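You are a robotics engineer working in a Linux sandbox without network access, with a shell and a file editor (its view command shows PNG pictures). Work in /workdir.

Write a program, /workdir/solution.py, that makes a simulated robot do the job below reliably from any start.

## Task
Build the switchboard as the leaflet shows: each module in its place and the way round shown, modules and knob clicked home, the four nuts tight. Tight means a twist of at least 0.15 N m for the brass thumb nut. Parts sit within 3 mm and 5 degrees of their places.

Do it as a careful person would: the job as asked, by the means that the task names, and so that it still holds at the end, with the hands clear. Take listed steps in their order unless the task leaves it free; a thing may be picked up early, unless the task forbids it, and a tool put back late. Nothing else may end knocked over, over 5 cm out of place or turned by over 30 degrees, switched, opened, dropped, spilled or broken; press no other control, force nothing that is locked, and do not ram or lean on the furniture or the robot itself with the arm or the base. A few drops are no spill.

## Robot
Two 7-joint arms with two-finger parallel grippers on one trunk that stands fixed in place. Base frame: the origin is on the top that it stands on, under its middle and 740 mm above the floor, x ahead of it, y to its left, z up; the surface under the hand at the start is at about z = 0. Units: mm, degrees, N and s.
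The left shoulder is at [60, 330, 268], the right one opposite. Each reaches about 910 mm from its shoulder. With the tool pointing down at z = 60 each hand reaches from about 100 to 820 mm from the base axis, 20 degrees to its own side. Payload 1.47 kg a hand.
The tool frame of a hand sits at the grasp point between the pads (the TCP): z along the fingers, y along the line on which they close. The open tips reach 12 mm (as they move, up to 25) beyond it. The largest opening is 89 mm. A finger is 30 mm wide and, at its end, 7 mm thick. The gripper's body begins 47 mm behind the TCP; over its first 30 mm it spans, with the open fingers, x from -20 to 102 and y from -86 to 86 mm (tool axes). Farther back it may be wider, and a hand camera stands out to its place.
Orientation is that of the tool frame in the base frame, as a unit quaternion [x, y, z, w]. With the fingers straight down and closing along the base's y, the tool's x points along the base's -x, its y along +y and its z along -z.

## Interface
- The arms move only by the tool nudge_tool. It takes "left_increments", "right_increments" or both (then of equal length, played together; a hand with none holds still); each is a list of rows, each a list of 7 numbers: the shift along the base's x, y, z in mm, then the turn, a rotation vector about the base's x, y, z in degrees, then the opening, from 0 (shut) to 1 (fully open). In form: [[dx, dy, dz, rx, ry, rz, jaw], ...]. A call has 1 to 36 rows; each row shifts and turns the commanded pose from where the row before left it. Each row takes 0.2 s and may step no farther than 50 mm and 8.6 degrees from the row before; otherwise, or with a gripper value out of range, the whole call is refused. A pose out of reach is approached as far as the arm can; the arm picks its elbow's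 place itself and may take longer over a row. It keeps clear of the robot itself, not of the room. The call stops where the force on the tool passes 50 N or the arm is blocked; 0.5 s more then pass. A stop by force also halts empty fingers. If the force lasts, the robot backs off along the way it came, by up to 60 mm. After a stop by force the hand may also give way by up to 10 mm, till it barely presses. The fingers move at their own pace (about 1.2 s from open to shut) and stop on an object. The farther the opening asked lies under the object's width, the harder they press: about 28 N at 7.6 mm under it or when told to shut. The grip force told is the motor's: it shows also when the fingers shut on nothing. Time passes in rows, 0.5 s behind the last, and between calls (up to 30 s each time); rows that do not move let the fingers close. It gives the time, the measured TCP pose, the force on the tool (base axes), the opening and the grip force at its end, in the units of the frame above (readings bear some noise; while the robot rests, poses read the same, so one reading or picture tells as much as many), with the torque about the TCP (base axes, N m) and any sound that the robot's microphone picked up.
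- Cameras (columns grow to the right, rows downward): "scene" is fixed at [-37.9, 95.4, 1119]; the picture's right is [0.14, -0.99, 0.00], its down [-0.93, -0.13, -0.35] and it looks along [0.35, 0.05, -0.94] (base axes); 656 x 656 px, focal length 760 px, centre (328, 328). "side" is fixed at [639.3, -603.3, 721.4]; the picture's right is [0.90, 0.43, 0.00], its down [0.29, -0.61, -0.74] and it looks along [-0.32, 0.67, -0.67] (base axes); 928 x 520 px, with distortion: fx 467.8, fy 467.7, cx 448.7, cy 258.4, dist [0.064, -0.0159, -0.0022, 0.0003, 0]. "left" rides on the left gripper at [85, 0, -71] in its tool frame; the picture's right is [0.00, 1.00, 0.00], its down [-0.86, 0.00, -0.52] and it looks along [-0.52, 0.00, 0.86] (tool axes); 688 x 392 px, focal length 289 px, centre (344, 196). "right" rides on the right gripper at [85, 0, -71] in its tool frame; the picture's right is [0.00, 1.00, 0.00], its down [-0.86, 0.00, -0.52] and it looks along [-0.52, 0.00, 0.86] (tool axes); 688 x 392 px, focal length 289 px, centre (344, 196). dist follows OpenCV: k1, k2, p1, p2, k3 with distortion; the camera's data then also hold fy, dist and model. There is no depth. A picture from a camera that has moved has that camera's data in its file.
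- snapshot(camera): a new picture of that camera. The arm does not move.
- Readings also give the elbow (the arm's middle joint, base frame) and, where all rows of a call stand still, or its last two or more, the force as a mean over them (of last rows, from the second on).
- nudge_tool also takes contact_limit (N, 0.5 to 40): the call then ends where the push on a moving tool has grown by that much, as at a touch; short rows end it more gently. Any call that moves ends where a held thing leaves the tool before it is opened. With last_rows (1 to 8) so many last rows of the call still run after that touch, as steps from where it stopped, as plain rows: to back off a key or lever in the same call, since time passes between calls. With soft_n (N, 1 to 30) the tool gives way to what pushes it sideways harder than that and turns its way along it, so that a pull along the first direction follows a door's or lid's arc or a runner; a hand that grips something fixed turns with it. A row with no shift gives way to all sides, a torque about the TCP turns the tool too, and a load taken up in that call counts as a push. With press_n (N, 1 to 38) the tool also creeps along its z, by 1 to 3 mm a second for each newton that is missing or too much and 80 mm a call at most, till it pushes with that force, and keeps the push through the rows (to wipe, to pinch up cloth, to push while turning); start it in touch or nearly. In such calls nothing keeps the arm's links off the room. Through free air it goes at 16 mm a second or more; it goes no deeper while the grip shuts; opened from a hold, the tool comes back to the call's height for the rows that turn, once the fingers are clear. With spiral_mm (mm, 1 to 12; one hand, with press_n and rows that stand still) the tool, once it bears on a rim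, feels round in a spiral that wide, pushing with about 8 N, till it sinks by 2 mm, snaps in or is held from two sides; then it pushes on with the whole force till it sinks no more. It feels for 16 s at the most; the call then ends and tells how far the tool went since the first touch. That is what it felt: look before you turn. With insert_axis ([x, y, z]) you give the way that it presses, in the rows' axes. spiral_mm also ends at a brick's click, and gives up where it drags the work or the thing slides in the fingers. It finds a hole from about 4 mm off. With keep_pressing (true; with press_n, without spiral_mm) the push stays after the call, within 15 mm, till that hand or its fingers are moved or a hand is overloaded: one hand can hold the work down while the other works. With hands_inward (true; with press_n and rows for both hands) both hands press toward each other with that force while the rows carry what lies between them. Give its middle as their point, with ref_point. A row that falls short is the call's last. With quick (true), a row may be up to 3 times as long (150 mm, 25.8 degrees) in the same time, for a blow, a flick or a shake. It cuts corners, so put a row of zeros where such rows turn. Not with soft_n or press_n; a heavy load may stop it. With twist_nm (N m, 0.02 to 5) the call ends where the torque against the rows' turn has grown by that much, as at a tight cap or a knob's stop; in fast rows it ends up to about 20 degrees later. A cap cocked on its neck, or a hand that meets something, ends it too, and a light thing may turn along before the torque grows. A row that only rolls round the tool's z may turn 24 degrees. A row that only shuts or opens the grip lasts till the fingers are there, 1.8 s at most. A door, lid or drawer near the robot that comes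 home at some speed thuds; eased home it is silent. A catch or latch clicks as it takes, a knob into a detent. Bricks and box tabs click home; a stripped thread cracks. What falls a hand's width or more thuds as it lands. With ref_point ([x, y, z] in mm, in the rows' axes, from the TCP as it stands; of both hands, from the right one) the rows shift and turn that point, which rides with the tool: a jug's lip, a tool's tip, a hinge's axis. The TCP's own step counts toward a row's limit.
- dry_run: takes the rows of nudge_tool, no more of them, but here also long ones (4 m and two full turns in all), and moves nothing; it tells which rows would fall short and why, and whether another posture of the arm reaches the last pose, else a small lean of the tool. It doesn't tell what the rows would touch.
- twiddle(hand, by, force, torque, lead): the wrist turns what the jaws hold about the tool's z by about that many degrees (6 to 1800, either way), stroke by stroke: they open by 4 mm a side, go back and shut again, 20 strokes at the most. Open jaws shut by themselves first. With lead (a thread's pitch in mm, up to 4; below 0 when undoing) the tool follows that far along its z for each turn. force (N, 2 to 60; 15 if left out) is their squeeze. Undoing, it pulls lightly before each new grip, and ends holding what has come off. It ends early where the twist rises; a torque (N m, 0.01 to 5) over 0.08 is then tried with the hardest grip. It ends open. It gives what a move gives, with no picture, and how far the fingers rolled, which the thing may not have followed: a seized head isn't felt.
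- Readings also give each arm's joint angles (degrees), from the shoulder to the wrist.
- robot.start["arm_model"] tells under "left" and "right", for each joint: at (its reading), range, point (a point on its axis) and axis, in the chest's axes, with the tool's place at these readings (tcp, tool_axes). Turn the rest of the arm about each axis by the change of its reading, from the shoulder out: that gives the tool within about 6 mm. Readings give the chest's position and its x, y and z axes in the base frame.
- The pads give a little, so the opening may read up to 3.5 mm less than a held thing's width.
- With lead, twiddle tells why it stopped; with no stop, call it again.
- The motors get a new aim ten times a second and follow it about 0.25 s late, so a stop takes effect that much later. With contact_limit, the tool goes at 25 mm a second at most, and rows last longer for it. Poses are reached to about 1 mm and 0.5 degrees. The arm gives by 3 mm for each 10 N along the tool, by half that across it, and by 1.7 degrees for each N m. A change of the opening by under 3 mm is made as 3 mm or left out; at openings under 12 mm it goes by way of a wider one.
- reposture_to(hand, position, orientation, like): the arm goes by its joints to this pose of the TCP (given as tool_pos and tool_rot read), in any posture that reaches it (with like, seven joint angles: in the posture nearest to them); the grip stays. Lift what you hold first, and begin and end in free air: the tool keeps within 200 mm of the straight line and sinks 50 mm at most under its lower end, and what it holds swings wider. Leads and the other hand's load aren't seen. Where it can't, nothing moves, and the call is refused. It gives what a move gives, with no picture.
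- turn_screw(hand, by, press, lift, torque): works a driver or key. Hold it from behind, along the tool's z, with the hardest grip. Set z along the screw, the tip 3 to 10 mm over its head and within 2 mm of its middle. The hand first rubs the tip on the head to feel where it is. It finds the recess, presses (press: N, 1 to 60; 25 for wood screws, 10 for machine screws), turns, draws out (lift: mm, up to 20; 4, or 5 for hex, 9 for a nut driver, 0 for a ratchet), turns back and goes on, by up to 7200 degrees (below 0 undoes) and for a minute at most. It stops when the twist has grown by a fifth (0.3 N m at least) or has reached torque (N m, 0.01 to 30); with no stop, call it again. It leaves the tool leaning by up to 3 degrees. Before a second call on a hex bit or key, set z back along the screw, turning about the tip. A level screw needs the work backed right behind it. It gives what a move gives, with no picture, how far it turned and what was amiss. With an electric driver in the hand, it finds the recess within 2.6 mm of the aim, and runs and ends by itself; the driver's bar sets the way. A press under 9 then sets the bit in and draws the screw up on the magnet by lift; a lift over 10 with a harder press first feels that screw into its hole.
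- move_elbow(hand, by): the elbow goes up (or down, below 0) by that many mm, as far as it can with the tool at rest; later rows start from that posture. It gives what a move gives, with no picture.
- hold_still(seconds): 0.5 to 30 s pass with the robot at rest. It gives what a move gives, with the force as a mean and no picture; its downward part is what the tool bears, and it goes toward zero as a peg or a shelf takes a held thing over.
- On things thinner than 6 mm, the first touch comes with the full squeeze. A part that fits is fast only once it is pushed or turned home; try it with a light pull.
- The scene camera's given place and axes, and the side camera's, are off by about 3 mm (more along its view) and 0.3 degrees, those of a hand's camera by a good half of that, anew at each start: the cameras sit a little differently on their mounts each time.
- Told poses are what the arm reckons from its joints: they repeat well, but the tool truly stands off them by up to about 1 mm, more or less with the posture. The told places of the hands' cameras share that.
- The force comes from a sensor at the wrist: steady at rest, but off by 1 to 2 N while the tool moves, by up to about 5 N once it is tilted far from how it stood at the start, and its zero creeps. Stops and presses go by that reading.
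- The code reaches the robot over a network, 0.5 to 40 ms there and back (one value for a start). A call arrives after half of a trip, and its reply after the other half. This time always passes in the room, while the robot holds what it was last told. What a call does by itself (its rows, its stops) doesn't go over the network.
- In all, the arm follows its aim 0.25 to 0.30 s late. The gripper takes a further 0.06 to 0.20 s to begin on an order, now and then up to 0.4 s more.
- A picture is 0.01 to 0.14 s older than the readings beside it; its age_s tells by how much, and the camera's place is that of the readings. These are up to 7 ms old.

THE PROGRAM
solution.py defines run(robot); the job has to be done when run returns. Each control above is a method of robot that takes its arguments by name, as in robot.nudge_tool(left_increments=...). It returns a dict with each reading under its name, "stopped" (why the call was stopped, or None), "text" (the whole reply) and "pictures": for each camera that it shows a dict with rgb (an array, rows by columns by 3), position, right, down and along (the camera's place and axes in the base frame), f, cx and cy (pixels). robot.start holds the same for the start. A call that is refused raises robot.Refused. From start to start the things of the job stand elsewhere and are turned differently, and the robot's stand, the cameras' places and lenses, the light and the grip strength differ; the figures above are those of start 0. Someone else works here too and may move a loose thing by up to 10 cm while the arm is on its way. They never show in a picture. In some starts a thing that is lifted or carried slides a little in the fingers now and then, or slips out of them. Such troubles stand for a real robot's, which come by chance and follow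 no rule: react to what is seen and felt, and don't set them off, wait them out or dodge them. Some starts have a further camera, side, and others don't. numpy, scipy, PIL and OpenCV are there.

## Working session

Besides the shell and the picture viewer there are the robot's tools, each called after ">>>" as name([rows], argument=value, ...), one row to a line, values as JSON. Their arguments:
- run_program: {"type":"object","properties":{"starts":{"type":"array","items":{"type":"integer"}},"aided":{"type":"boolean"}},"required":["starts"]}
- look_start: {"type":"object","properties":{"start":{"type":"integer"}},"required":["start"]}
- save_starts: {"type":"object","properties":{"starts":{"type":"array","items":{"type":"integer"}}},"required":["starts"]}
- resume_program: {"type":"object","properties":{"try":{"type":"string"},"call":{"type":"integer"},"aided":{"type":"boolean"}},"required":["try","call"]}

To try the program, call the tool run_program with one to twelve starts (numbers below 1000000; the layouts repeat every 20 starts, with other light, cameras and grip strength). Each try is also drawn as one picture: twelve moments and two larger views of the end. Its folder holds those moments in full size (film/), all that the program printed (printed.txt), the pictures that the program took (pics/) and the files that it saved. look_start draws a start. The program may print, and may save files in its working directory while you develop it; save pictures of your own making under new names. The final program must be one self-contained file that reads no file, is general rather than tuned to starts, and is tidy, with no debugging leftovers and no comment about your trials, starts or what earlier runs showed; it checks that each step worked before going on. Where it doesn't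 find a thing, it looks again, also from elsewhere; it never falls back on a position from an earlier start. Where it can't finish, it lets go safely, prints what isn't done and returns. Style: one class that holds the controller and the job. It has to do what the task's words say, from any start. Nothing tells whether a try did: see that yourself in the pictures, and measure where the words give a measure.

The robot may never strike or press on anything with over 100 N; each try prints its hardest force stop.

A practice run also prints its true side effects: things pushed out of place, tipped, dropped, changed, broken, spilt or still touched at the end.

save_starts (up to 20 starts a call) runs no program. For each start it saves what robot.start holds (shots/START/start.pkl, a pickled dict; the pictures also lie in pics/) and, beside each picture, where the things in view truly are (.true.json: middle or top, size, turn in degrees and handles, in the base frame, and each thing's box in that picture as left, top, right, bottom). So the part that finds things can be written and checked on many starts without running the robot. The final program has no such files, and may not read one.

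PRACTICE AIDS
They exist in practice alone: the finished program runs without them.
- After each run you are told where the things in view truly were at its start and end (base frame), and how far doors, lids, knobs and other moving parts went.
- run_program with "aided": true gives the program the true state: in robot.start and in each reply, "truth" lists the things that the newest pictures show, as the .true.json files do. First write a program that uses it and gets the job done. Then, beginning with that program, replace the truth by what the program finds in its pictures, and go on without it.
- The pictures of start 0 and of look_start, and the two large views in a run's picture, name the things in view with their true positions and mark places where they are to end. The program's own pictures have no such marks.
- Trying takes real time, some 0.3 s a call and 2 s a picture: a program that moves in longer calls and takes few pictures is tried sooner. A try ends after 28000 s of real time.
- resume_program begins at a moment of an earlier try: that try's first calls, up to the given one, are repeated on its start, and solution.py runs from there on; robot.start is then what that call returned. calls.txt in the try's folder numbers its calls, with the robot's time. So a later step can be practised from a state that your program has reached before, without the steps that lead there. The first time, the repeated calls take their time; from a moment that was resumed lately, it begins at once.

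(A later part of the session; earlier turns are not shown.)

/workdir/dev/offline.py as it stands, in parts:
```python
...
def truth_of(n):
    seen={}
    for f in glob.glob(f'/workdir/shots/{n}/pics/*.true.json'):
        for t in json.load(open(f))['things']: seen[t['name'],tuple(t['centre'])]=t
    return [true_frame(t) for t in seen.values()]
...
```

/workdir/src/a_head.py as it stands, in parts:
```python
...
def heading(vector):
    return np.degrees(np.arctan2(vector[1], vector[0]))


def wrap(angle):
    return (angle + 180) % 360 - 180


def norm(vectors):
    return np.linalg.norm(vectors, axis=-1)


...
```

```bash
cd /workdir; cat src/b2_edges.py src/b3_colours.py
```

```text
# ---------------------------------------------------------------- fitting shapes to edges in pictures

def make_view(picture, mount):
    told = pose(picture["position"])
    told[:3, :3] = Rotation.from_matrix(np.c_[picture["right"], picture["down"], picture["along"]]).as_matrix()
    rgb = cv2.GaussianBlur(picture["rgb"].astype(np.float32), (0, 0), 0.7)
    usable = np.pad(np.ones(np.subtract(rgb.shape[:2], 6), np.uint8), 3)
    return Record(camera=told @ mount, focal=picture["f"], rgb=rgb, usable=usable,
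                  centre=np.array([picture["cx"], picture["cy"]]) - 0.5)


def project(view, points):
    """The pixels of points that are given in the camera's own frame."""
    return points[..., :2] / points[..., 2:].clip(1) * view.focal + view.centre


def pixel_index(view, pixels):
    """Rows and columns for looking pixels up; those outside the picture land on its unusable border."""
    rows, columns = view.usable.shape
    return (pixels[..., 1] + 0.5).clip(0, rows - 1).astype(int), (pixels[..., 0] + 0.5).clip(0, columns - 1).astype(int)


def silhouette(view, points, margin):
    """The mask of the convex body with these corners, widened by so many pixels."""
    points, mask = apply(inverse(view.camera), points), np.zeros_like(view.usable)
    ahead, behind = points[points[:, 2] >= 15], points[points[:, 2] < 15, None]
    if len(ahead):
        cuts = ahead + (behind - ahead) * (ahead[:, 2:] - 15) / (ahead[:, 2:] - behind[..., 2:])
        hull = cv2.convexHull(project(view, np.vstack([ahead, *cuts])).round().astype(np.int32))
        cv2.fillConvexPoly(mask, hull, 1)
        cv2.polylines(mask, [hull], True, 1, 2 * margin + 1)
    return mask > 0


def covered(view, kind, frame, margin):
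    """The mask of what a thing hides; a plate's openings stay free."""
    mask = silhouette(view, apply(frame, shape_of(kind).corners), margin)
    for outline in openings_of(kind):
        below, above = (silhouette(view, apply(frame, ring(outline, height)), 0) for height in (0, 6))
        mask &= cv2.erode(np.uint8(below & above), np.ones((2 * margin + 1,) * 2, np.uint8)) == 0
    return mask


def in_sight(shape, points, eye):
    """Which of the points on a shape aren't hidden from the eye by the shape itself."""
    rays, clear = unit(eye - points), np.ones(len(points), bool)
    for planes in shape.solids:
        gap, rate = -(points @ planes[:, :3].T + planes[:, 3] + 0.05), rays @ planes[:, :3].T + 1e-9
        enter, leave = np.where(rate < 0, gap / rate, 0.1).max(1), np.where(rate > 0, gap / rate, 1e9).min(1)
        clear &= enter.clip(0.1) >= leave
    return clear


def seen_edges(view, shape, frame):
    """The visible edge points of a shape at this pose in the camera's frame, their pixels and normals."""
    eye, edges = inverse(frame)[:3, 3], shape.edges
    first, second = (((eye - edges[:, :3]) * edges[:, i:i + 3]).sum(1) > 0 for i in (6, 9))
    pixels = project(view, apply(frame, edges[:, :3]))
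    keep = np.where(edges[:, 12] > 0, first != second, first | second) & (view.usable[pixel_index(view, pixels)] > 0)
    keep[keep] = in_sight(shape, edges[keep, :3], eye)
    edges, pixels = edges[keep], pixels[keep]
    along = unit(project(view, apply(frame, edges[:, :3] + 0.1 * edges[:, 3:6])) - pixels)
    return edges[:, :3], pixels, along[:, ::-1] * [1, -1]


def edge_profiles(view, pixels, normals, reach):
    """How sharply the picture changes across each edge point, in quarter pixels from -reach to reach."""
    offsets = np.arange(-4 * reach - 3, 4 * reach + 4)[:, None] / 4
    colours = 0
    for aside in (-1, 0, 1):
        at = ((pixels + aside * normals[:, ::-1] * [1, -1])[:, None] + offsets * normals[:, None]).astype(np.float32)
        colours = colours + cv2.remap(view.rgb, at[..., 0], at[..., 1], cv2.INTER_CUBIC, borderMode=cv2.BORDER_REPLICATE) / 3
    return norm(colours[:, 6:] - colours[:, :-6]) / np.sqrt(4 * colours[:, 3:-3].mean(2).clip(8) + 50)


def measure_edges(views, shape, placing, values, spread, reach):
    """Edge profiles in all views, and how far each edge point moves across itself with each value."""
    profiles, rates = [np.zeros((0, 8 * reach + 1))], [np.zeros((0, len(values)))]
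    for view in views:
        points, pixels, normals = seen_edges(view, shape, placing(view, values))
        if len(points):
            profiles.append(edge_profiles(view, pixels, normals, reach))
            moves = [project(view, apply(placing(view, values + step), points)) - pixels for step in np.diag(spread) / 100]
            rates.append((np.array(moves) * normals).sum(2).T * 100)
    return np.vstack(profiles), np.vstack(rates)


def best_shift(profiles, rates):
    """The change of the values, within one spread each, that lays most edge points on edges."""
    random, best = np.random.default_rng(0), np.zeros((1, rates.shape[1]))
    strength, rows = np.tanh(profiles / 3), np.arange(len(profiles))
    for width in (1, 0.35, 0.15):
        tries = np.vstack([best, (best + random.uniform(-width, width, (900 // len(best), *best.shape)).clip(-1, 1)).reshape(-1, best.shape[1])])
        columns = (4 * tries @ rates.T + profiles.shape[1] / 2).clip(0, profiles.shape[1] - 1).astype(int)
        best = tries[np.argsort(-strength[rows, columns].mean(1))[:12]]
    return best[0]


def align(views, shape, placing, spread, search=True):
    """Fits the values of placing(view, values), which gives the shape's pose in a view's camera frame.

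    Returns them with the share of the visible edge points that lie on an edge.
    """
    values, spread = np.zeros(len(spread)), np.array(spread, float)
    if search:
        profiles, rates = measure_edges(views, shape, placing, values, spread, 16)
        values += best_shift(profiles, rates) * spread if len(rates) else 0
    for reach in (3, 2, 2):
        profiles, rates = measure_edges(views, shape, placing, values, spread, reach)
        if len(rates) < 12:
            return values, 0.0
        offsets, rows = np.arange(1 - 4 * reach, 4 * reach) / 4, np.arange(len(rates))
        before, middle, after = profiles[:, :-2], profiles[:, 1:-1], profiles[:, 2:]
        peaks = ((middle >= before) & (middle > after)) * middle
        i = (np.sqrt(peaks) * np.exp(-(offsets / reach) ** 2)).argmax(1)
        found = offsets[i] + ((before - after) / (before - 2 * middle + after).clip(None, -1e-6))[rows, i].clip(-1, 1) / 8
        trust, step = np.tanh(peaks[rows, i]) ** 2, np.zeros(len(values))
        for _ in range(5):
            weights = trust / (1 + ((found - rates @ step) / (0.25 * reach)) ** 2)
            step = np.linalg.solve((rates.T * weights) @ rates + np.eye(len(values)), (rates.T * weights) @ found - values / spread)
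        values += step * spread
    return values, float(np.mean(trust * np.exp(-((found - rates @ step) / 0.9) ** 2)))


def fit_in_place(views, kind, frame, spread):
    """A thing's pose after shifts and turns of about these spreads; those without a spread are left out."""
    def shoved(values):
        return stepped(frame[None], (values @ np.eye(6)[spread > 0])[None], middle_of(kind))[0, 0]

    values, quality = align(views, shape_of(kind), lambda view, v: inverse(view.camera) @ shoved(v), spread[spread > 0])
    return shoved(values), quality


def fit_in_hand(view, shape, tool, grip, slack):
    """A held thing's pose in the tool frame: between the pads it can slide and swing by about slack."""
    def slipped(values):
        return pose(UP * 18) @ small_move(values) @ shifted(grip, UP * -18)

    values, quality = align([view], shape, lambda view, v: inverse(view.camera) @ tool @ slipped(v),
                            (slack, 0.8, slack, 0.6, 1.5 * slack, 0.6))
    return slipped(values), quality


def fit_mount(views, shape, frame):
    """How a hand's camera truly sits on its mount, from views of one level thing with the hand turned."""
    def slid(values):
        return frame @ pose((*values[:2], 0), values[2])

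    values, quality = align(views, shape, lambda view, v: inverse(view.camera @ small_move(v[3:])) @ slid(v),
                            (2, 2, 0.5, 2, 2, 4, 0.25, 0.25, 0.25), search=False)
    return slid(values), small_move(values[3:]), quality


# ---------------------------------------------------------------- finding things by their colours

def colour_features(view):
    return np.log(view.rgb + 4) @ np.float32([[1, -0.5, 1 / 3], [0, 1, 1 / 3], [-1, -0.5, 1 / 3]])


def mat_colour(view):
    """The hue that the mat has in this camera: that of the greenest large part of the picture."""
    hues = colour_features(view)[::3, ::3, :2].reshape(-1, 2)
    return np.median(hues[hues[:, 1] > np.percentile(hues[:, 1], 93) - 0.05], axis=0)


def weigh_colours(view, hue):
    """Adds where the mat is seen, and for each material how much each pixel speaks for it, from -1 to 1."""
    def spread_out(values):
        small = cv2.resize(values, None, fx=1 / 8, fy=1 / 8, interpolation=cv2.INTER_AREA)
        return cv2.resize(cv2.GaussianBlur(small, (0, 0), 4), values.shape[::-1])

    def like_mat(hues):
        return 1 / (1 + np.square(hues / np.float32([0.11, 0.07])).sum(2) ** 3)

    features = colour_features(view) - np.float32([*hue, 0])
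    weights = like_mat(features[..., :2]) * view.usable + np.float32(1e-4)
    features[..., 2] -= spread_out(weights * features[..., 2]) / spread_out(weights)
    dark = 0.5 - np.tanh(5 * (features[..., 2] + 0.95)) / 2
    mat = like_mat(features[..., :2] + features[..., 2:].clip(-0.8, 0) * np.float32([0.09, 0.04])) * (1 - dark)
    view.mat = cv2.morphologyEx((mat > 0.5) * view.usable, cv2.MORPH_OPEN, np.ones((7, 7), np.uint8))
    view.foreign, view.evidence = mat < 0.5, np.empty((len(COLOURS), *mat.shape), np.float32)
    for layer, (material, (mean, spread)) in zip(view.evidence, COLOURS.items()):
        alike = 1 / (1 + (np.square((features - np.float32(mean)) / np.float32(spread)).sum(2) / 8) ** 2)
        if material == "black":
            alike = np.maximum(alike, dark * (features[..., 1] > -0.25))
        elif material == "brass":
            alike = np.maximum(alike, 0.7 * (features[..., 2] > 0.8) * (features[..., 0] > 0.18))
        layer[:] = (1 - mat) * (1.2 * alike - 0.2) - mat
    view.open = view.usable.copy()


def on_level(view, pixels, height):
    """Where the rays through these pixels meet a level; rays that don't are taken very far."""
    rays = np.c_[(pixels - view.centre) / view.focal, np.ones(len(pixels))] @ view.camera[:3, :3].T
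    return view.camera[:3, 3] + rays * (height - view.camera[2, 3]) / rays[:, 2:].clip(None, -1e-3)


def support(views, faces, frames):
    """For a shape at each of many poses: the summed evidence under its faces, and their pixels in view and in all."""
    result = np.zeros((3, len(frames)))
    for view in views:
        seen = (inverse(view.camera) @ frames).astype(np.float32)
        turn = seen[:, :3, :3].transpose(0, 2, 1)
        points = faces[:, :3].astype(np.float32) @ turn + seen[:, None, :3, 3]
        facing = -(points * (faces[:, 3:6].astype(np.float32) @ turn)).sum(2)
        areas = faces[:, 6] * facing.clip(0) * view.focal ** 2 / points[..., 2].clip(60) ** 3
        index = pixel_index(view, project(view, points))
        counted = areas * view.open[index]
        result += [(counted * view.evidence[(faces[:, 7].astype(int), *index)]).sum(1), counted.sum(1), areas.sum(1)]
    return result


def placed(frame, places, yaws):
    """A pose over the origin, brought to each of the places with each of the turns."""
    steps = np.array([[*place, 0, 0, yaw] for yaw in yaws for place in places], float)
    return stepped(frame[None], steps, inverse(frame)[:3, 3])[0].reshape(len(yaws), -1, 4, 4)


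def climb(views, kind, frames, steps, keep, samples):
    """Moves each guess toward better support, in ever smaller steps, and keeps the best of them."""
    faces = shape_of(kind).faces
    faces = faces[:samples] * np.r_[np.ones(6), max(1, len(faces) / samples), 1]
    moves = np.vstack([np.zeros(6), np.diag(steps)[steps > 0], -np.diag(steps)[steps > 0]])
    for scale, share in ((1, 1), (1, 1), (1, 0.6), (0.6, 0.6), (0.6, 0.6), (0.4, 0.6), (0.25, 0.6), (0.15, 0)):
        for _ in range(len(moves) // 6):
            tries = stepped(frames, scale * moves, middle_of(kind))
            scores = support(views, faces, tries.reshape(-1, 4, 4))[0].reshape(len(frames), -1)
            frames = tries[np.arange(len(frames)), scores.argmax(1)]
        order = np.argsort(-scores.max(1))[:max(keep, int(len(frames) * share))]
        frames, best = frames[order], scores[order].max(1)
    return list(zip(best, frames))


def is_usual(kind, frame):
    """Whether the thing stands upright or, being narrow, lies on its side."""
    return frame[2, 2] > 0.9 or (kind in NARROW and abs(frame[2, 0]) > 0.9)


def seen_faces(view, kind, frame):
    shape, eye = shape_of(kind), apply(inverse(frame), view.camera[:3, 3])
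    faces = shape.faces[((eye - shape.faces[:, :3]) * shape.faces[:, 3:6]).sum(1) > 0]
    return faces[in_sight(shape, faces[:, :3], eye)]


def discounted(view, things):
    """The view, in which the colours that known things have speak for nothing else."""
    evidence = view.evidence.copy()
    for thing in things:
        faces = seen_faces(view, thing.kind, thing.frame)
        pixels = project(view, apply(inverse(view.camera) @ thing.frame, faces[:, :3]))
        for material in set(faces[:, 7].astype(int)):
            mask = np.zeros_like(view.usable)
            mask[pixel_index(view, pixels[faces[:, 7] == material])] = 1
            np.minimum(evidence[material], 0, out=evidence[material], where=cv2.dilate(mask, np.ones((9, 9), np.uint8)) > 0)
    return Record(**{**vars(view), "evidence": evidence})


def appraised(views, kind, frame, quality):
    """A thing at this pose, with how well its colours bear it out and how much of it is shown."""
    evidence, shown, whole = sum(support([view], seen_faces(view, kind, frame), frame[None])[:, 0] for view in views)
    return Record(kind=kind, frame=frame, quality=quality, match=evidence / (shown + 1), shown=shown / (whole + 1),
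                  score=evidence * quality * (1 if is_usual(kind, frame) else 0.65),
                  seen_from=min(norm(view.camera[:3, 3] - frame[:3, 3]) for view in views))


def judged(views, kind, frame, shift, turn, freedom=FLAT):
    return appraised(views, kind, *fit_in_place(views, kind, frame, np.repeat([shift, turn], 3) * freedom))


def is_sound(thing):
    return thing.match > 0.4 and thing.quality > (0.33 if thing.kind in STOCK else 0.25)


def centre(thing):
    return apply(thing.frame, middle_of(thing.kind))


def nearest_like(kind, frame, other):
    """Of the poses in which a thing is just as in this one, the nearest to another."""
    return min((frame @ pose(yaw=turn) for turn in like_turns(kind)), key=lambda like: norm(difference(like, other)))


def best_of(things):
    return max(things, key=lambda thing: thing.score)


def identified(views, thing):
    """The best of all modules that have this one's outline, each tried every way round."""
    thing = judged(views, thing.kind, thing.frame, 3, 6 if thing.kind in STOCK else 1.5)
    if thing.kind not in WIDE + NARROW:
        return thing
    kinds = WIDE if thing.kind in WIDE else NARROW
    turns = range(0, 360, 90 if thing.kind in WIDE and abs(thing.frame[2, 2]) > 0.9 else 180)
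    return best_of(judged(views, kind, thing.frame @ pose(yaw=turn), 1, 1.5) for kind in kinds for turn in turns)


def recognise(views, place):
    """The small part that best explains what the views show at this place on the table."""
    guesses = []
    for kind in STOCK:
        for rest in rests_of(kind):
            yaws = [0] if kind in ROUND and abs(rest[2, 2]) > 0.9 else range(0, 360, 30)
            starts = placed(rest, [place * (1, 1, 0)], yaws)[:, 0]
            score, frame = climb(views, kind, starts, np.repeat([5, 12], 3) * FLAT, 1, 260)[0]
            guesses.append((score * (1 if is_usual(kind, rest) else 0.75), kind, frame))
    things = []
    for _, kind, frame in sorted(guesses, key=lambda guess: -guess[0])[:7]:
        things += [judged(views, kind, turned(frame, turn, apply(frame, middle_of(kind))), 3, 6) for turn in (0, 180)]
    return identified(views, best_of(things))


def search(views, kind, places, yaws, freedom=FLAT):
    """The poses that best explain a thing of known kind, which rests near one of the places and turns."""
    faces, starts = shape_of(kind).faces[:120], []
    for frames in (frames for rest in rests_of(kind) for frames in placed(rest, places, yaws)):
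        starts += list(frames[np.argsort(-support(views, faces, frames)[0])[:3]])
    steps, keep, samples = ((4, 10), 10, 260) if kind in STOCK else ((12, 6), 3, 1500)
    return [frame for _, frame in climb(views, kind, np.array(starts), np.repeat(steps, 3) * freedom, keep, samples)]


def find_large(views, kind, places, yaws=range(0, 180, 20), freedom=FLAT):
    """The box, a plate or the leaflet."""
    turns = (0,) if kind in (0, "cover", "leaflet") else (0, 180)
    return best_of(judged(views, kind, frame @ pose(yaw=turn), 5, 2, freedom)
                   for frame in search(views, kind, places, yaws, freedom) for turn in turns)


def find_askew(views, kind, places, known):
    """A thing that has fallen, and may lie at any tilt on the known ones."""
    telling = [discounted(view, known) for view in views]
    if kind in PLATES:
        found = find_large(telling, kind, places, range(0, 180, 15), ANYHOW)
    else:
        turns = [0] if kind in ROUND else range(0, 360, 90 if kind in WIDE else 180)
        found = best_of(judged(telling, kind, frame @ pose(yaw=turn), 2.5, 6, ANYHOW)
                        for frame in search(telling, kind, places, range(0, 360, 30), ANYHOW) for turn in turns)
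    return judged(views, kind, found.frame, 1.5, 3 if kind in STOCK else 1, ANYHOW)


def blobs(view, farthest):
    """The places on the table of what is in view, not the mat and not yet explained; the largest first."""
    spots = cv2.morphologyEx(view.foreign * view.open, cv2.MORPH_OPEN, np.ones((5, 5), np.uint8))
    _, _, stats, pixels = cv2.connectedComponentsWithStats(spots)
    places = on_level(view, pixels[1:], 12)
    ranges = norm(places - view.camera[:3, 3])
    areas = stats[1:, cv2.CC_STAT_AREA] * (apply(inverse(view.camera), places)[:, 2] / view.focal) ** 3 * view.focal / ranges
    return [places[i] for i in np.argsort(-areas) if areas[i] > 170 and ranges[i] < farthest]
```

```bash
cd /workdir; cat dev/offline.py dev/spy.py dev/spy.sh dev/sol.py dev/ed.py dev/build.sh dev/lg.sh; ls dev runs
```

```text
from sol import *
import json
from multiprocessing import Pool
cv2.setNumThreads(1)
def truth_of(n):
    seen={}
    for f in glob.glob(f'/workdir/shots/{n}/pics/*.true.json'):
        for t in json.load(open(f))['things']: seen[t['name'],tuple(t['centre'])]=t
    return [true_frame(t) for t in seen.values()]
class Fake:
    class Refused(Exception): pass
    def __init__(s,n): s.start=pickle.load(open(f'/workdir/shots/{n}/start.pkl','rb'))
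class Dry(Switchboard):
    swings=0
    def put(s,T,q=None):
        q=posture(s.arm,T) if q is None else q
        s.readings=dict(s.readings); h=s.hand
        s.readings[h+'_tool_pos']=T[:3,3]; s.readings[h+'_tool_rot']=Rotation.from_matrix(T[:3,:3]).as_quat(); s.readings[h+'_joint angles']=q; s.readings['stopped']=None
    def command(s,control,**k):
        if control=='reposture_to': s.swings+=1; q=np.array(k['like']); s.put(forward(s.arm,q)[0],q)
        else: s.put(s.arm.aim)
        s.readings[s.hand+'_width']=s.arm.opening or s.want
        return ''
    def look(s):
        for t in s.loose+[s.board]: t.seen_from=100
    def pick(s,m): s.want=m.grasp.width; s.m=m; s.out.append(f"{m.part.kind[:3]}{m.hand[0].upper()}{'' if m.stage=='fit' else '~'}{m.whole_cost:.1f}"); super().pick(m)
    def fit_module(s,goal,seat): s.nudge(goal); s.held=None; s.arm.opening=0; s.rise(30)
    fit_grid=fit_cover=fit_nut=fit_module
    def survey(s):
        n=s.n; rng=np.random.default_rng(n+s.seed)
        for hand,T in s.lookouts(): s.use(hand); s.travel(T)
        th=[Record(kind=0 if k=='box' else k,frame=T,quality=1,seen_from=300) for k,T in truth_of(n)]
        s.board=[t for t in th if t.kind==0][0]; s.loose=[t for t in th if t.kind!=0]; s.stands=[b for t in s.loose if t.kind in PLATES for b in stand_blocks(t.frame)]
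        s.leaflet=Record(frame=pose((567,s.table[:,1].mean()+rng.uniform(-15,15),0)))
        while sum(t.kind=='nut' for t in s.loose)<4:
            p=np.array([rng.uniform(330,520),s.table[:,1].mean()+rng.uniform(-400,400),10])
            if clearance(p[None],s.obstacles('left'),60)>40: s.loose.append(Record(kind='nut',frame=pose(p*[1,1,0]),quality=1,seen_from=300))
    def recover(s): s.out.append('!'); super().recover()
def one(n):
    import io,contextlib
    d=Dry(Fake(n)); d.n=n; d.seed=0; d.out=[]; t=time.time(); b=io.StringIO()
    with contextlib.redirect_stdout(b):
        try: d.build()
        except Exception as e:
            import traceback; print(traceback.format_exc()[-600:])
    return f"{n} t{time.time()-t:.0f} sw{d.swings} {' '.join(d.out)} {sorted(set(b.getvalue().splitlines())) if '!' in d.out else b.getvalue().strip()}"
if __name__=='__main__':
    for r in Pool(2).imap(one,list(map(int,sys.argv[1:])) or range(20)): print(r,flush=True)


# ======== development only
import pickle, time, traceback, os, json
RESUME = None
STOP_AFTER = None
NAMES={'wooden':0,'module':'grid','cover':'cover','rocker':'rocker','five-pin':'socket','trip':'breaker','fan':'fan','pilot':'lamp','charging':'charger','regulator':'knob'}
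LOG=open('log.txt','w')
def F(a,n=1): return ' '.join(f'{v:.{n}f}' for v in np.ravel(a))
def log(*a): print(*a,file=LOG,flush=True)
class Wrap:
    def __init__(s,r): s.r=r; s.n=0; s.start=r.start; s.Refused=r.Refused; s.truth=r.start.get('truth'); s.clock=0
    def __getattr__(s,name):
        def call(**k):
            try: out=getattr(s.r,name)(**k)
            except s.r.Refused as e:
                s.n+=1; log(f'  #{s.n} {name} REFUSED {e}'); raise
            s.n+=1; s.clock=out.get('clock',s.clock)
            if out.get('truth'): s.truth=out['truth']
            if name=='snapshot': log(f'  #{s.n} snapshot'); return out
            h=k.get('hand') or ('left' if 'left_increments' in k else 'right')
            T=pose(out[h+'_tool_pos']); T[:3,:3]=Rotation.from_quat(out[h+'_tool_rot']).as_matrix()
            opts={a:b for a,b in k.items() if a not in('hand','position','like','orientation') and 'incr' not in a}
            log(f"  #{s.n} {s.clock:.0f}s {name[:5]} {h[0]} {F(tool_numbers(T))} F {F(out[h+'_contact_force'])} T {F(out[h+'_ft_torque'],2)} w {out[h+'_width']} g {out[h+'_gripper_force']}",
                opts or '', out['stopped'] or '', out.get('heard') or '', out.get('fingers rolled') or '')
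            return out
        return call
class Spy(Switchboard):
    def err(s,kind,frame):
        tr=s.robot.truth
        if not tr: return ''
        tr=tr['things'] if isinstance(tr,dict) else tr
        k=0 if isinstance(kind,int) else kind
        P=shape_of(k).corners; c=apply(frame,(P.min(0)+P.max(0))/2)
        ts=[t for t in tr if NAMES.get(t['name'].split()[0])==k]
        if not ts: return 'no truth'
        t=min(ts,key=lambda t:norm(np.array(t['centre'])-c))
        return f"err {F(c-t['centre'])} yaw {wrap(heading(frame[:,0])-t['yaw']):.1f} tilt {t['tilt']}"
    def tell(s,t): log(f"    {t.kind} at {F(tool_numbers(t.frame@DOWNWARD))} q {t.quality:.2f} m {getattr(t,'match',0):.2f} from {t.seen_from:.0f} {s.err(t.kind,t.frame)}")
    def survey(s):
        if RESUME:
            st=pickle.load(open(RESUME,'rb')); vars(s).update(st); s.arm=s.arms[s.hand]; return
        super().survey()
        for t in [s.leaflet,s.board]+s.loose: s.tell(t)
        for h,a in s.arms.items(): log('mount',h,F(difference(np.eye(4),a.mount),2))
        log('table',F(s.table))
    def look(s):
        before={id(t):t.frame for t in s.loose+[s.board]}; old=list(s.loose)
        try: r=super().look()
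        finally:
            for t in [s.board]+s.loose:
                if before.get(id(t)) is not t.frame: s.tell(t)
            for t in old:
                if all(t is not o for o in s.loose): log('    gone',t.kind,F(t.frame[:3,3]))
            if s.held: log('    grip',F(difference(inverse(s.held.grasp.tool),s.held.grip)),'part z',F(s.held.grip[:3,3]),s.err(s.held.kind,s.tool()@s.held.grip))
        return r
    def do_step(s,kind,seat):
        if STOP_AFTER is not None and s.board.kind>=STOP_AFTER: raise KeyboardInterrupt
        pickle.dump({k:v for k,v in vars(s).items() if k not in('robot','readings','arm')},open(f'state_{s.robot.n}.pkl','wb'))
        log(f'STEP {s.board.kind} {kind} after call {s.robot.n} cpu {time.process_time():.0f}')
        try: return super().do_step(kind,seat)
        except Exception as e: log('SETBACK',repr(e)); raise
    def pick(s,m):
        log(f"  move {m.hand} cost {m.whole_cost:.2f} {m.stage} from {F(tool_numbers(m.part.frame@m.grasp.tool),0)} to {F(tool_numbers(m.frame@m.grasp.tool),0)}"); super().pick(m)
def run(robot):
    if RESUME:
        st=pickle.load(open('/workdir/shots/0/start.pkl','rb')); s=Spy.__new__(Spy); s.robot=Wrap(robot); s.readings=robot.start
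    else: s=Spy(Wrap(robot))
    try: s.build()
    except KeyboardInterrupt: pass
    except Exception: print(traceback.format_exc()[-700:]); log(traceback.format_exc())
    log('END',s.faults,'cpu',time.process_time())
#!/bin/bash
# spy.sh [STOP_AFTER] [resume state file]
cd /workdir; dev/build.sh spy.py
[ -n "$1" ] && sed -i "s/^STOP_AFTER = None/STOP_AFTER = $1/" solution.py
[ -n "$2" ] && sed -i "s#^RESUME = None#RESUME = '$2'#" solution.py
true
import glob,pickle,time,sys,os
exec(''.join(open(f).read() for f in sorted(glob.glob('/workdir/src/*.py'))))
np.set_printoptions(suppress=True,linewidth=200,precision=2)
NAMES={'wooden':'box','module':'grid','cover':'cover','rocker':'rocker','five-pin':'socket','trip':'breaker','fan':'fan','pilot':'lamp','charging':'charger','regulator':'knob'}
def true_frame(t):
    k=NAMES[t['name'].split()[0]]; x,y,z=t['centre']
    if t['tilt']>45:
        zc=17.5 if k=='breaker' else 16
        return k,pose((x,y,8.72+zc*.122),t['yaw'],-83)@pose((0,0,-zc))
    return k,pose((x,y,14 if k in('grid','cover') else 0),t['yaw'])
def blind(view,tool,w):
    for b in finger_blocks(w): view.usable[silhouette(view,apply(tool,corners(b)),4)]=0
def draw(view,items,gamma=.7,scale=1):
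    im=(255*(view.rgb.clip(0,255)/255)**gamma).astype(np.uint8)[:,:,::-1].copy(); im[view.usable==0,2]=im[view.usable==0,2]//2+60
    im=cv2.resize(im,None,fx=scale,fy=scale,interpolation=cv2.INTER_CUBIC)
    for S,T in items:
        for q in seen_edges(view,S,inverse(view.camera)@T)[1]: cv2.circle(im,tuple(np.round(((q+.5)*scale-.5)*8).astype(int)),5,(255,255,0),-1,cv2.LINE_AA,3)
    return im
def sheet(ims,cols,out='/workdir/pics/a.png'):
    H=max(i.shape[0] for i in ims);W=max(i.shape[1] for i in ims)
    ims=[cv2.copyMakeBorder(i,0,H-i.shape[0],0,W-i.shape[1],0) for i in ims]
    while len(ims)%cols: ims.append(ims[0]*0)
    cv2.imwrite(out,np.vstack([np.hstack(ims[i:i+cols]) for i in range(0,len(ims),cols)]))
def sub(p,a,b,c=None):
    p='/workdir/src/'+p+'.py' if '/' not in p else p
    s=open(p).read()
    if c is None:
        assert s.count(a)==1,(p,a,s.count(a)); s=s.replace(a,b)
    else:
        i=s.index(a); j=s.index(b,i) if b else len(s); s=s[:i]+c+s[j:]
    open(p,'w').write(s)
#!/bin/bash
# build.sh lab file -> experiment;  build.sh [devfile] -> whole program
cd /workdir
if [ "$1" = lab ]; then cat src/a_head.py src/c_body.py dev/lab.py dev/$2 > solution.py
else cat src/*.py > solution.py; [ -n "$1" ] && cat dev/$1 >> solution.py; fi
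python3 -c "import ast;ast.parse(open('solution.py').read())" && wc -l solution.py
#!/bin/bash
# lg.sh run pattern-from N : show N lines of the log from the first match
grep -n -m1 -- "$2" /workdir/runs/$1*/log.txt | cut -d: -f1 | { read n; tail -n +$n /workdir/runs/$1*/log.txt | head -${3:-40} | sed 's/stopped in row [0-9]* ([a-z]* hand): //; s/the force on the tool changed by as much.*/TOUCH/; s/ \+$//' | cut -c1-${4:-190}; }
dev:
base.py
build.sh
dbg.py
dbg2.py
dbg3.py
dbg4.py
dbg5.py
dbg6.py
dims.py
dims2.py
dump.py
e1.py
e10.py
e11.py
e12.py
e13.py
e2.py
e3.py
e4.py
e5.py
e6.py
e7.py
e8.py
e9.py
ed.py
feat.pkl
geo.py
kin.py
lab.py
labels.pkl
lg.sh
mont.py
mounts.pkl
offline.py
prof.py
rect.py
shp.py
sol.py
spy.py
spy.sh
t1.py
t10.py
t11.py
t12.py
t13.py
t14.py
t2.py
t3.py
t4.py
t5.py
t6.pkl
t6.py
t7.pkl
t7.py
t8.py
t9.py

runs:
002_start4
003_start0
004_start0
005_start0
006_start21
006_start24
007_start110
007_start13
007_start2
007_start29
007_start3
007_start37
007_start47
007_start55
007_start72
007_start99
008_start0
009_start0
010_start0
011_start0
012_start0
013_start0
014_start0
015_start0
016_start0
017_start0
018_start0
018_start3
```

```bash
cd /workdir; dev/spy.sh; cat > dev/geo2.py <<'EOF'
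from offline import *
for n in range(20):
    th=dict((k,T) for k,T in truth_of(n) if k in('box','grid','cover'))
    out=f'{n:2d} '
    for k,T in th.items(): pass
    for k in('box','grid','cover'):
        T=th[k]; p=T[:2,3]; rs=[norm(p-(60,330)),norm(p-(60,-330))]; b=np.array([(60,330),(60,-330)])[np.argmin(rs)]
        rel=abs(wrap(2*(heading(T[:,0])-heading(p-b)))/2)
        out+=f'{k} ({p[0]:4.0f},{p[1]:5.0f}) rL {rs[0]:4.0f} rR {rs[1]:4.0f} rel {rel:3.0f} | '
    print(out)
EOF
cd dev; python3 geo2.py
```

```text
1622 solution.py
 0 box ( 269,  241) rL  227 rR  608 rel  63 | grid ( 284,  526) rL  298 rR  885 rel  44 | cover ( 245,  -85) rL  454 rR  307 rel  18 | 
 1 box ( 263,  217) rL  232 rR  583 rel  23 | grid ( 246,  484) rL  241 rR  835 rel  39 | cover ( 281, -107) rL  490 rR  314 rel  59 | 
 2 box ( 254,  228) rL  219 rR  591 rel  80 | grid ( 282,  523) rL  294 rR  881 rel  49 | cover ( 184, -112) rL  459 rR  251 rel  29 | 
 3 box ( 211,  -76) rL  433 rR  295 rel  79 | grid ( 266,  250) rL  221 rR  615 rel  63 | cover ( 221, -379) rL  727 rR  168 rel  73 | 
 4 box ( 246,  -66) rL  438 rR  323 rel  24 | grid ( 283,  216) rL  250 rR  590 rel  64 | cover ( 253, -430) rL  784 rR  217 rel  58 | 
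 5 box ( 279,  240) rL  237 rR  611 rel  62 | grid ( 282,  520) rL  292 rR  879 rel  52 | cover ( 271, -124) rL  501 rR  295 rel  24 | 
 6 box ( 281,  273) rL  228 rR  642 rel  10 | grid ( 216,  539) rL  261 rR  883 rel  36 | cover ( 243, -123) rL  489 rR  276 rel  30 | 
 7 box ( 208,  112) rL  263 rR  466 rel  64 | grid ( 249,  432) rL  215 rR  785 rel  77 | cover ( 273, -208) rL  579 rR  245 rel  70 | 
 8 box ( 191,  110) rL  256 rR  459 rel  28 | grid ( 248,  458) rL  227 rR  810 rel  43 | cover ( 314, -208) rL  595 rR  282 rel  71 | 
 9 box ( 230,   12) rL  361 rR  382 rel  62 | grid ( 274,  348) rL  215 rR  711 rel  82 | cover ( 278, -289) rL  656 rR  222 rel  79 | 
10 box ( 195,  115) rL  254 rR  465 rel  51 | grid ( 311,  405) rL  262 rR  777 rel  76 | cover ( 266, -220) rL  587 rR  234 rel  40 | 
11 box ( 307,  207) rL  276 rR  591 rel  57 | grid ( 263,  502) rL  266 rR  856 rel  56 | cover ( 282,  -85) rL  471 rR  331 rel  50 | 
12 box ( 222,  176) rL  224 rR  531 rel  52 | grid ( 245,  541) rL  281 rR  890 rel  33 | cover ( 239, -125) rL  489 rR  272 rel  62 | 
13 box ( 267,  240) rL  226 rR  606 rel  67 | grid ( 214,  530) rL  252 rR  874 rel  61 | cover ( 267,  -60) rL  442 rR  340 rel  52 | 
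14 box ( 265,  233) rL  227 rR  599 rel  55 | grid ( 295,  515) rL  299 rR  877 rel  53 | cover ( 277, -109) rL  490 rR  310 rel  14 | 
15 box ( 218,  157) rL  234 rR  512 rel  47 | grid ( 247,  531) rL  275 rR  881 rel  54 | cover ( 247, -122) rL  489 rR  280 rel  30 | 
16 box ( 278,  188) rL  260 rR  562 rel  62 | grid ( 212,  532) rL  253 rR  875 rel  46 | cover ( 235, -115) rL  478 rR  277 rel  15 | 
17 box ( 252,  211) rL  226 rR  574 rel  60 | grid ( 250,  533) rL  278 rR  884 rel  14 | cover ( 266, -114) rL  489 rR  298 rel  36 | 
18 box ( 238,  245) rL  197 rR  602 rel  63 | grid ( 238,  538) rL  274 rR  886 rel  33 | cover ( 278, -126) rL  505 rR  299 rel  37 | 
19 box ( 196, -130) rL  480 rR  242 rel  56 | grid ( 254,  246) rL  211 rR  608 rel  60 | cover ( 212, -389) rL  735 rR  163 rel  67 | 
```

>>> run_program(starts=[4,9,16], aided=true)

```text
start 4: the program ran to its end; ended at 32 s after 20 calls; force stops 0; side effects: none; picture: runs/019_start4/film.png
truly, at the start (base frame, mm): wooden back box middle [246.0, -66.0, 33.0], turned 79.0 degrees; module grid middle [283.0, 216.0, 17.0], turned -91.0 degrees; cover plate middle [253.0, -430.0, 17.0], turned -85.0 degrees; rocker switch module middle [489.0, 292.0, 11.0], turned 167.0 degrees; five-pin socket module middle [461.0, -124.0, 14.0], turned 125.0 degrees; trip breaker module middle [441.0, 400.0, 11.0], turned -70.0 degrees; rocker switch module middle [502.0, 173.0, 11.0], turned 117.0 degrees; five-pin socket module middle [633.0, 212.0, 14.0], turned 57.0 degrees; rocker switch module middle [440.0, 145.0, 11.0], turned 13.0 degrees; rocker switch module middle [491.0, -226.0, 11.0], turned -113.0 degrees; fan regulator module middle [416.0, -262.0, 19.0],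 turned -110.0 degrees; pilot lamp module middle [401.0, -354.0, 11.0], turned -176.0 degrees; rocker switch module middle [433.0, -600.0, 11.0], turned 66.0 degrees; charging socket module middle [395.0, -470.0, 14.0], turned -116.0 degrees; rocker switch module middle [474.0, -417.0, 11.0], turned -84.0 degrees; regulator knob middle [460.0, 51.0, 8.0], turned -179.0 degrees
truly, at the end (base frame, mm): wooden back box middle [246.0, -66.0, 33.0], turned 79.0 degrees; module grid middle [283.0, 216.0, 17.0], turned -91.0 degrees; cover plate middle [253.0, -430.0, 17.0], turned -85.0 degrees; rocker switch module middle [489.0, 292.0, 11.0], turned 167.0 degrees; five-pin socket module middle [461.0, -124.0, 14.0], turned 125.0 degrees; trip breaker module middle [441.0, 400.0, 11.0], turned -70.0 degrees; rocker switch module middle [502.0, 173.0, 11.0], turned 117.0 degrees; five-pin socket module middle [633.0, 212.0, 14.0], turned 57.0 degrees; rocker switch module middle [440.0, 145.0, 11.0], turned 13.0 degrees; rocker switch module middle [491.0, -226.0, 11.0], turned -113.0 degrees; fan regulator module middle [416.0, -262.0, 19.0], turned -110.0 degrees; pilot lamp module middle [401.0, -354.0, 11.0], turned -176.0 degrees; rocker switch module middle [433.0, -600.0, 11.0], turned 66.0 degrees; charging socket module middle [395.0, -470.0, 14.0], turned -116.0 degrees; rocker switch module middle [474.0, -417.0, 11.0], turned -84.0 degrees; regulator knob middle [460.0, 51.0, 8.0], turned -179.0 degrees
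Traceback (most recent call last):
  File "solution.py", line 1619, in run
    try: s.build()
         ~~~~~~~^^
  File "solution.py", line 1531, in build
    self.survey()
    ~~~~~~~~~~~^^
  File "solution.py", line 1593, in survey
    super().survey()
    ~~~~~~~~~~~~~~^^
  File "solution.py", line 1092, in survey
    self.calibrate(hand)
    ~~~~~~~~~~~~~~^^^^^^
  File "solution.py", line 1109, in calibrate
    self.travel(tool)
    ~~~~~~~~~~~^^^^^^
  File "solution.py", line 1028, in travel
    raise RuntimeError(f"the {self.hand} hand found no clear way")
RuntimeError: the right hand found no clear way

start 9: the program ran to its end; ended at 131 s after 83 calls; force stops 0; side effects: none; picture: runs/019_start9/film.png
truly, at the start (base frame, mm): wooden back box middle [230.0, 12.0, 33.0], turned 56.0 degrees; module grid middle [274.0, 348.0, 17.0], turned -93.0 degrees; cover plate middle [278.0, -289.0, 17.0], turned -90.0 degrees; rocker switch module middle [471.0, -199.0, 11.0], turned 15.0 degrees; five-pin socket module middle [492.0, 97.0, 14.0], turned 85.0 degrees; trip breaker module middle [557.0, 395.0, 11.0], turned -20.0 degrees; rocker switch module middle [496.0, 288.0, 11.0], turned 172.0 degrees; five-pin socket module middle [450.0, 534.0, 14.0], turned 8.0 degrees; rocker switch module middle [516.0, 199.0, 11.0], turned -51.0 degrees; rocker switch module middle [536.0, -224.0, 11.0], turned -48.0 degrees; fan regulator module middle [428.0, -127.0, 19.0], turned -46.0 degrees; pilot lamp module middle [478.0, 13.0, 11.0], turned 75.0 degrees; rocker switch module middle [509.0, -401.0, 11.0], turned 145.0 degrees; charging socket module middle [494.0, -496.0, 14.0], turned 74.0 degrees; rocker switch module middle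 [311.0, -504.0, 11.0], turned -172.0 degrees; regulator knob middle [407.0, 308.0, 8.0], turned -89.0 degrees
truly, at the end (base frame, mm): wooden back box middle [230.0, 12.0, 33.0], turned 56.0 degrees; module grid middle [274.0, 348.0, 17.0], turned -93.0 degrees; cover plate middle [278.0, -289.0, 17.0], turned -90.0 degrees; rocker switch module middle [471.0, -199.0, 11.0], turned 15.0 degrees; five-pin socket module middle [492.0, 97.0, 14.0], turned 85.0 degrees; trip breaker module middle [557.0, 395.0, 11.0], turned -20.0 degrees; rocker switch module middle [496.0, 288.0, 11.0], turned 172.0 degrees; five-pin socket module middle [450.0, 534.0, 14.0], turned 8.0 degrees; rocker switch module middle [516.0, 199.0, 11.0], turned -51.0 degrees; rocker switch module middle [536.0, -224.0, 11.0], turned -48.0 degrees; fan regulator module middle [428.0, -127.0, 19.0], turned -46.0 degrees; pilot lamp module middle [478.0, 13.0, 11.0], turned 75.0 degrees; rocker switch module middle [509.0, -401.0, 11.0], turned 145.0 degrees; charging socket module middle [494.0, -496.0, 14.0], turned 74.0 degrees; rocker switch module middle [311.0, -504.0, 11.0], turned -172.0 degrees; regulator knob middle [407.0, 308.0, 8.0], turned -89.0 degrees
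Traceback (most recent call last):
  File "solution.py", line 1619, in run
    try: s.build()
         ~~~~~~~^^
  File "solution.py", line 1531, in build
    self.survey()
    ~~~~~~~~~~~^^
  File "solution.py", line 1593, in survey
    super().survey()
    ~~~~~~~~~~~~~~^^
  File "solution.py", line 1092, in survey
    self.calibrate(hand)
    ~~~~~~~~~~~~~~^^^^^^
  File "solution.py", line 1109, in calibrate
    self.travel(tool)
    ~~~~~~~~~~~^^^^^^
  File "solution.py", line 1028, in travel
    raise RuntimeError(f"the {self.hand} hand found no clear way")
RuntimeError: the left hand found no clear way

start 16: the program ran to its end; ended at 717 s after 457 calls; force stops 0; side effects: none; picture: runs/019_start16/film.png
truly, at the start (base frame, mm): wooden back box middle [278.0, 188.0, 33.0], turned -95.0 degrees; module grid middle [212.0, 532.0, 17.0], turned -81.0 degrees; cover plate middle [235.0, -115.0, 17.0], turned -114.0 degrees; rocker switch module middle [510.0, 190.0, 11.0], turned -37.0 degrees; five-pin socket module middle [575.0, 643.0, 14.0], turned 120.0 degrees; trip breaker module middle [292.0, 358.0, 11.0], turned 108.0 degrees; rocker switch module middle [449.0, 276.0, 11.0], turned 65.0 degrees; five-pin socket module middle [459.0, 432.0, 14.0], turned -109.0 degrees; rocker switch module middle [390.0, 695.0, 11.0], turned -57.0 degrees; rocker switch module middle [416.0, 196.0, 11.0], turned -149.0 degrees; fan regulator module middle [518.0, 1.0, 19.0], turned 62.0 degrees; pilot lamp module middle [425.0, -86.0, 11.0], turned 154.0 degrees; rocker switch module middle [505.0, -73.0, 11.0], turned -15.0 degrees; charging socket module middle [451.0, -236.0, 14.0], turned 119.0 degrees; rocker switch module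 middle [647.0, -96.0, 11.0], turned 20.0 degrees; regulator knob middle [429.0, 369.0, 8.0], turned -71.0 degrees
truly, at the end (base frame, mm): wooden back box middle [278.0, 188.0, 33.0], turned -95.0 degrees; module grid middle [279.0, 189.0, 43.0], turned -95.0 degrees; cover plate middle [235.0, -115.0, 17.0], turned -114.0 degrees; rocker switch module middle [510.0, 190.0, 11.0], turned -37.0 degrees; five-pin socket module middle [238.0, 147.0, 42.0], turned -95.0 degrees; trip breaker module middle [465.0, 472.0, 18.0], turned 90.0 degrees; rocker switch module middle [449.0, 276.0, 11.0], turned 65.0 degrees; five-pin socket module middle [246.0, 237.0, 42.0], turned -95.0 degrees; rocker switch module middle [390.0, 695.0, 11.0], turned -57.0 degrees; rocker switch module middle [416.0, 196.0, 11.0], turned -149.0 degrees; fan regulator module middle [315.0, 185.0, 47.0], turned 85.0 degrees; pilot lamp module middle [321.0, 241.0, 45.0], turned -95.0 degrees; rocker switch module middle [505.0, -73.0, 11.0], turned -15.0 degrees; charging socket module middle [242.0, 192.0, 42.0], turned 85.0 degrees; rocker switch module middle [647.0, -96.0, 11.0], turned 20.0 degrees; regulator knob middle [429.0, 369.0, 8.0], turned -71.0 degrees
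Trying again: the breaker doesn't sit in the fingers as it should.
Trying again: the breaker doesn't sit in the fingers as it should.
Trying again: the breaker doesn't sit in the fingers as it should.
Trying again: the breaker doesn't sit in the fingers as it should.
Trying again: the breaker doesn't sit in the fingers as it should.
Trying again: the breaker doesn't sit in the fingers as it should.
Trying again: the breaker doesn't sit in the fingers as it should.
Trying again: the breaker doesn't sit in the fingers as it should.
Trying again: the breaker doesn't sit in the fingers as it should.
Trying again: the breaker doesn't sit in the fingers as it should.
Trying again: the breaker doesn't sit in the fingers as it should.
Trying again: the breaker doesn't sit in the fingers as it should.
Not done: the breaker and the parts after it aren't fitted.
```

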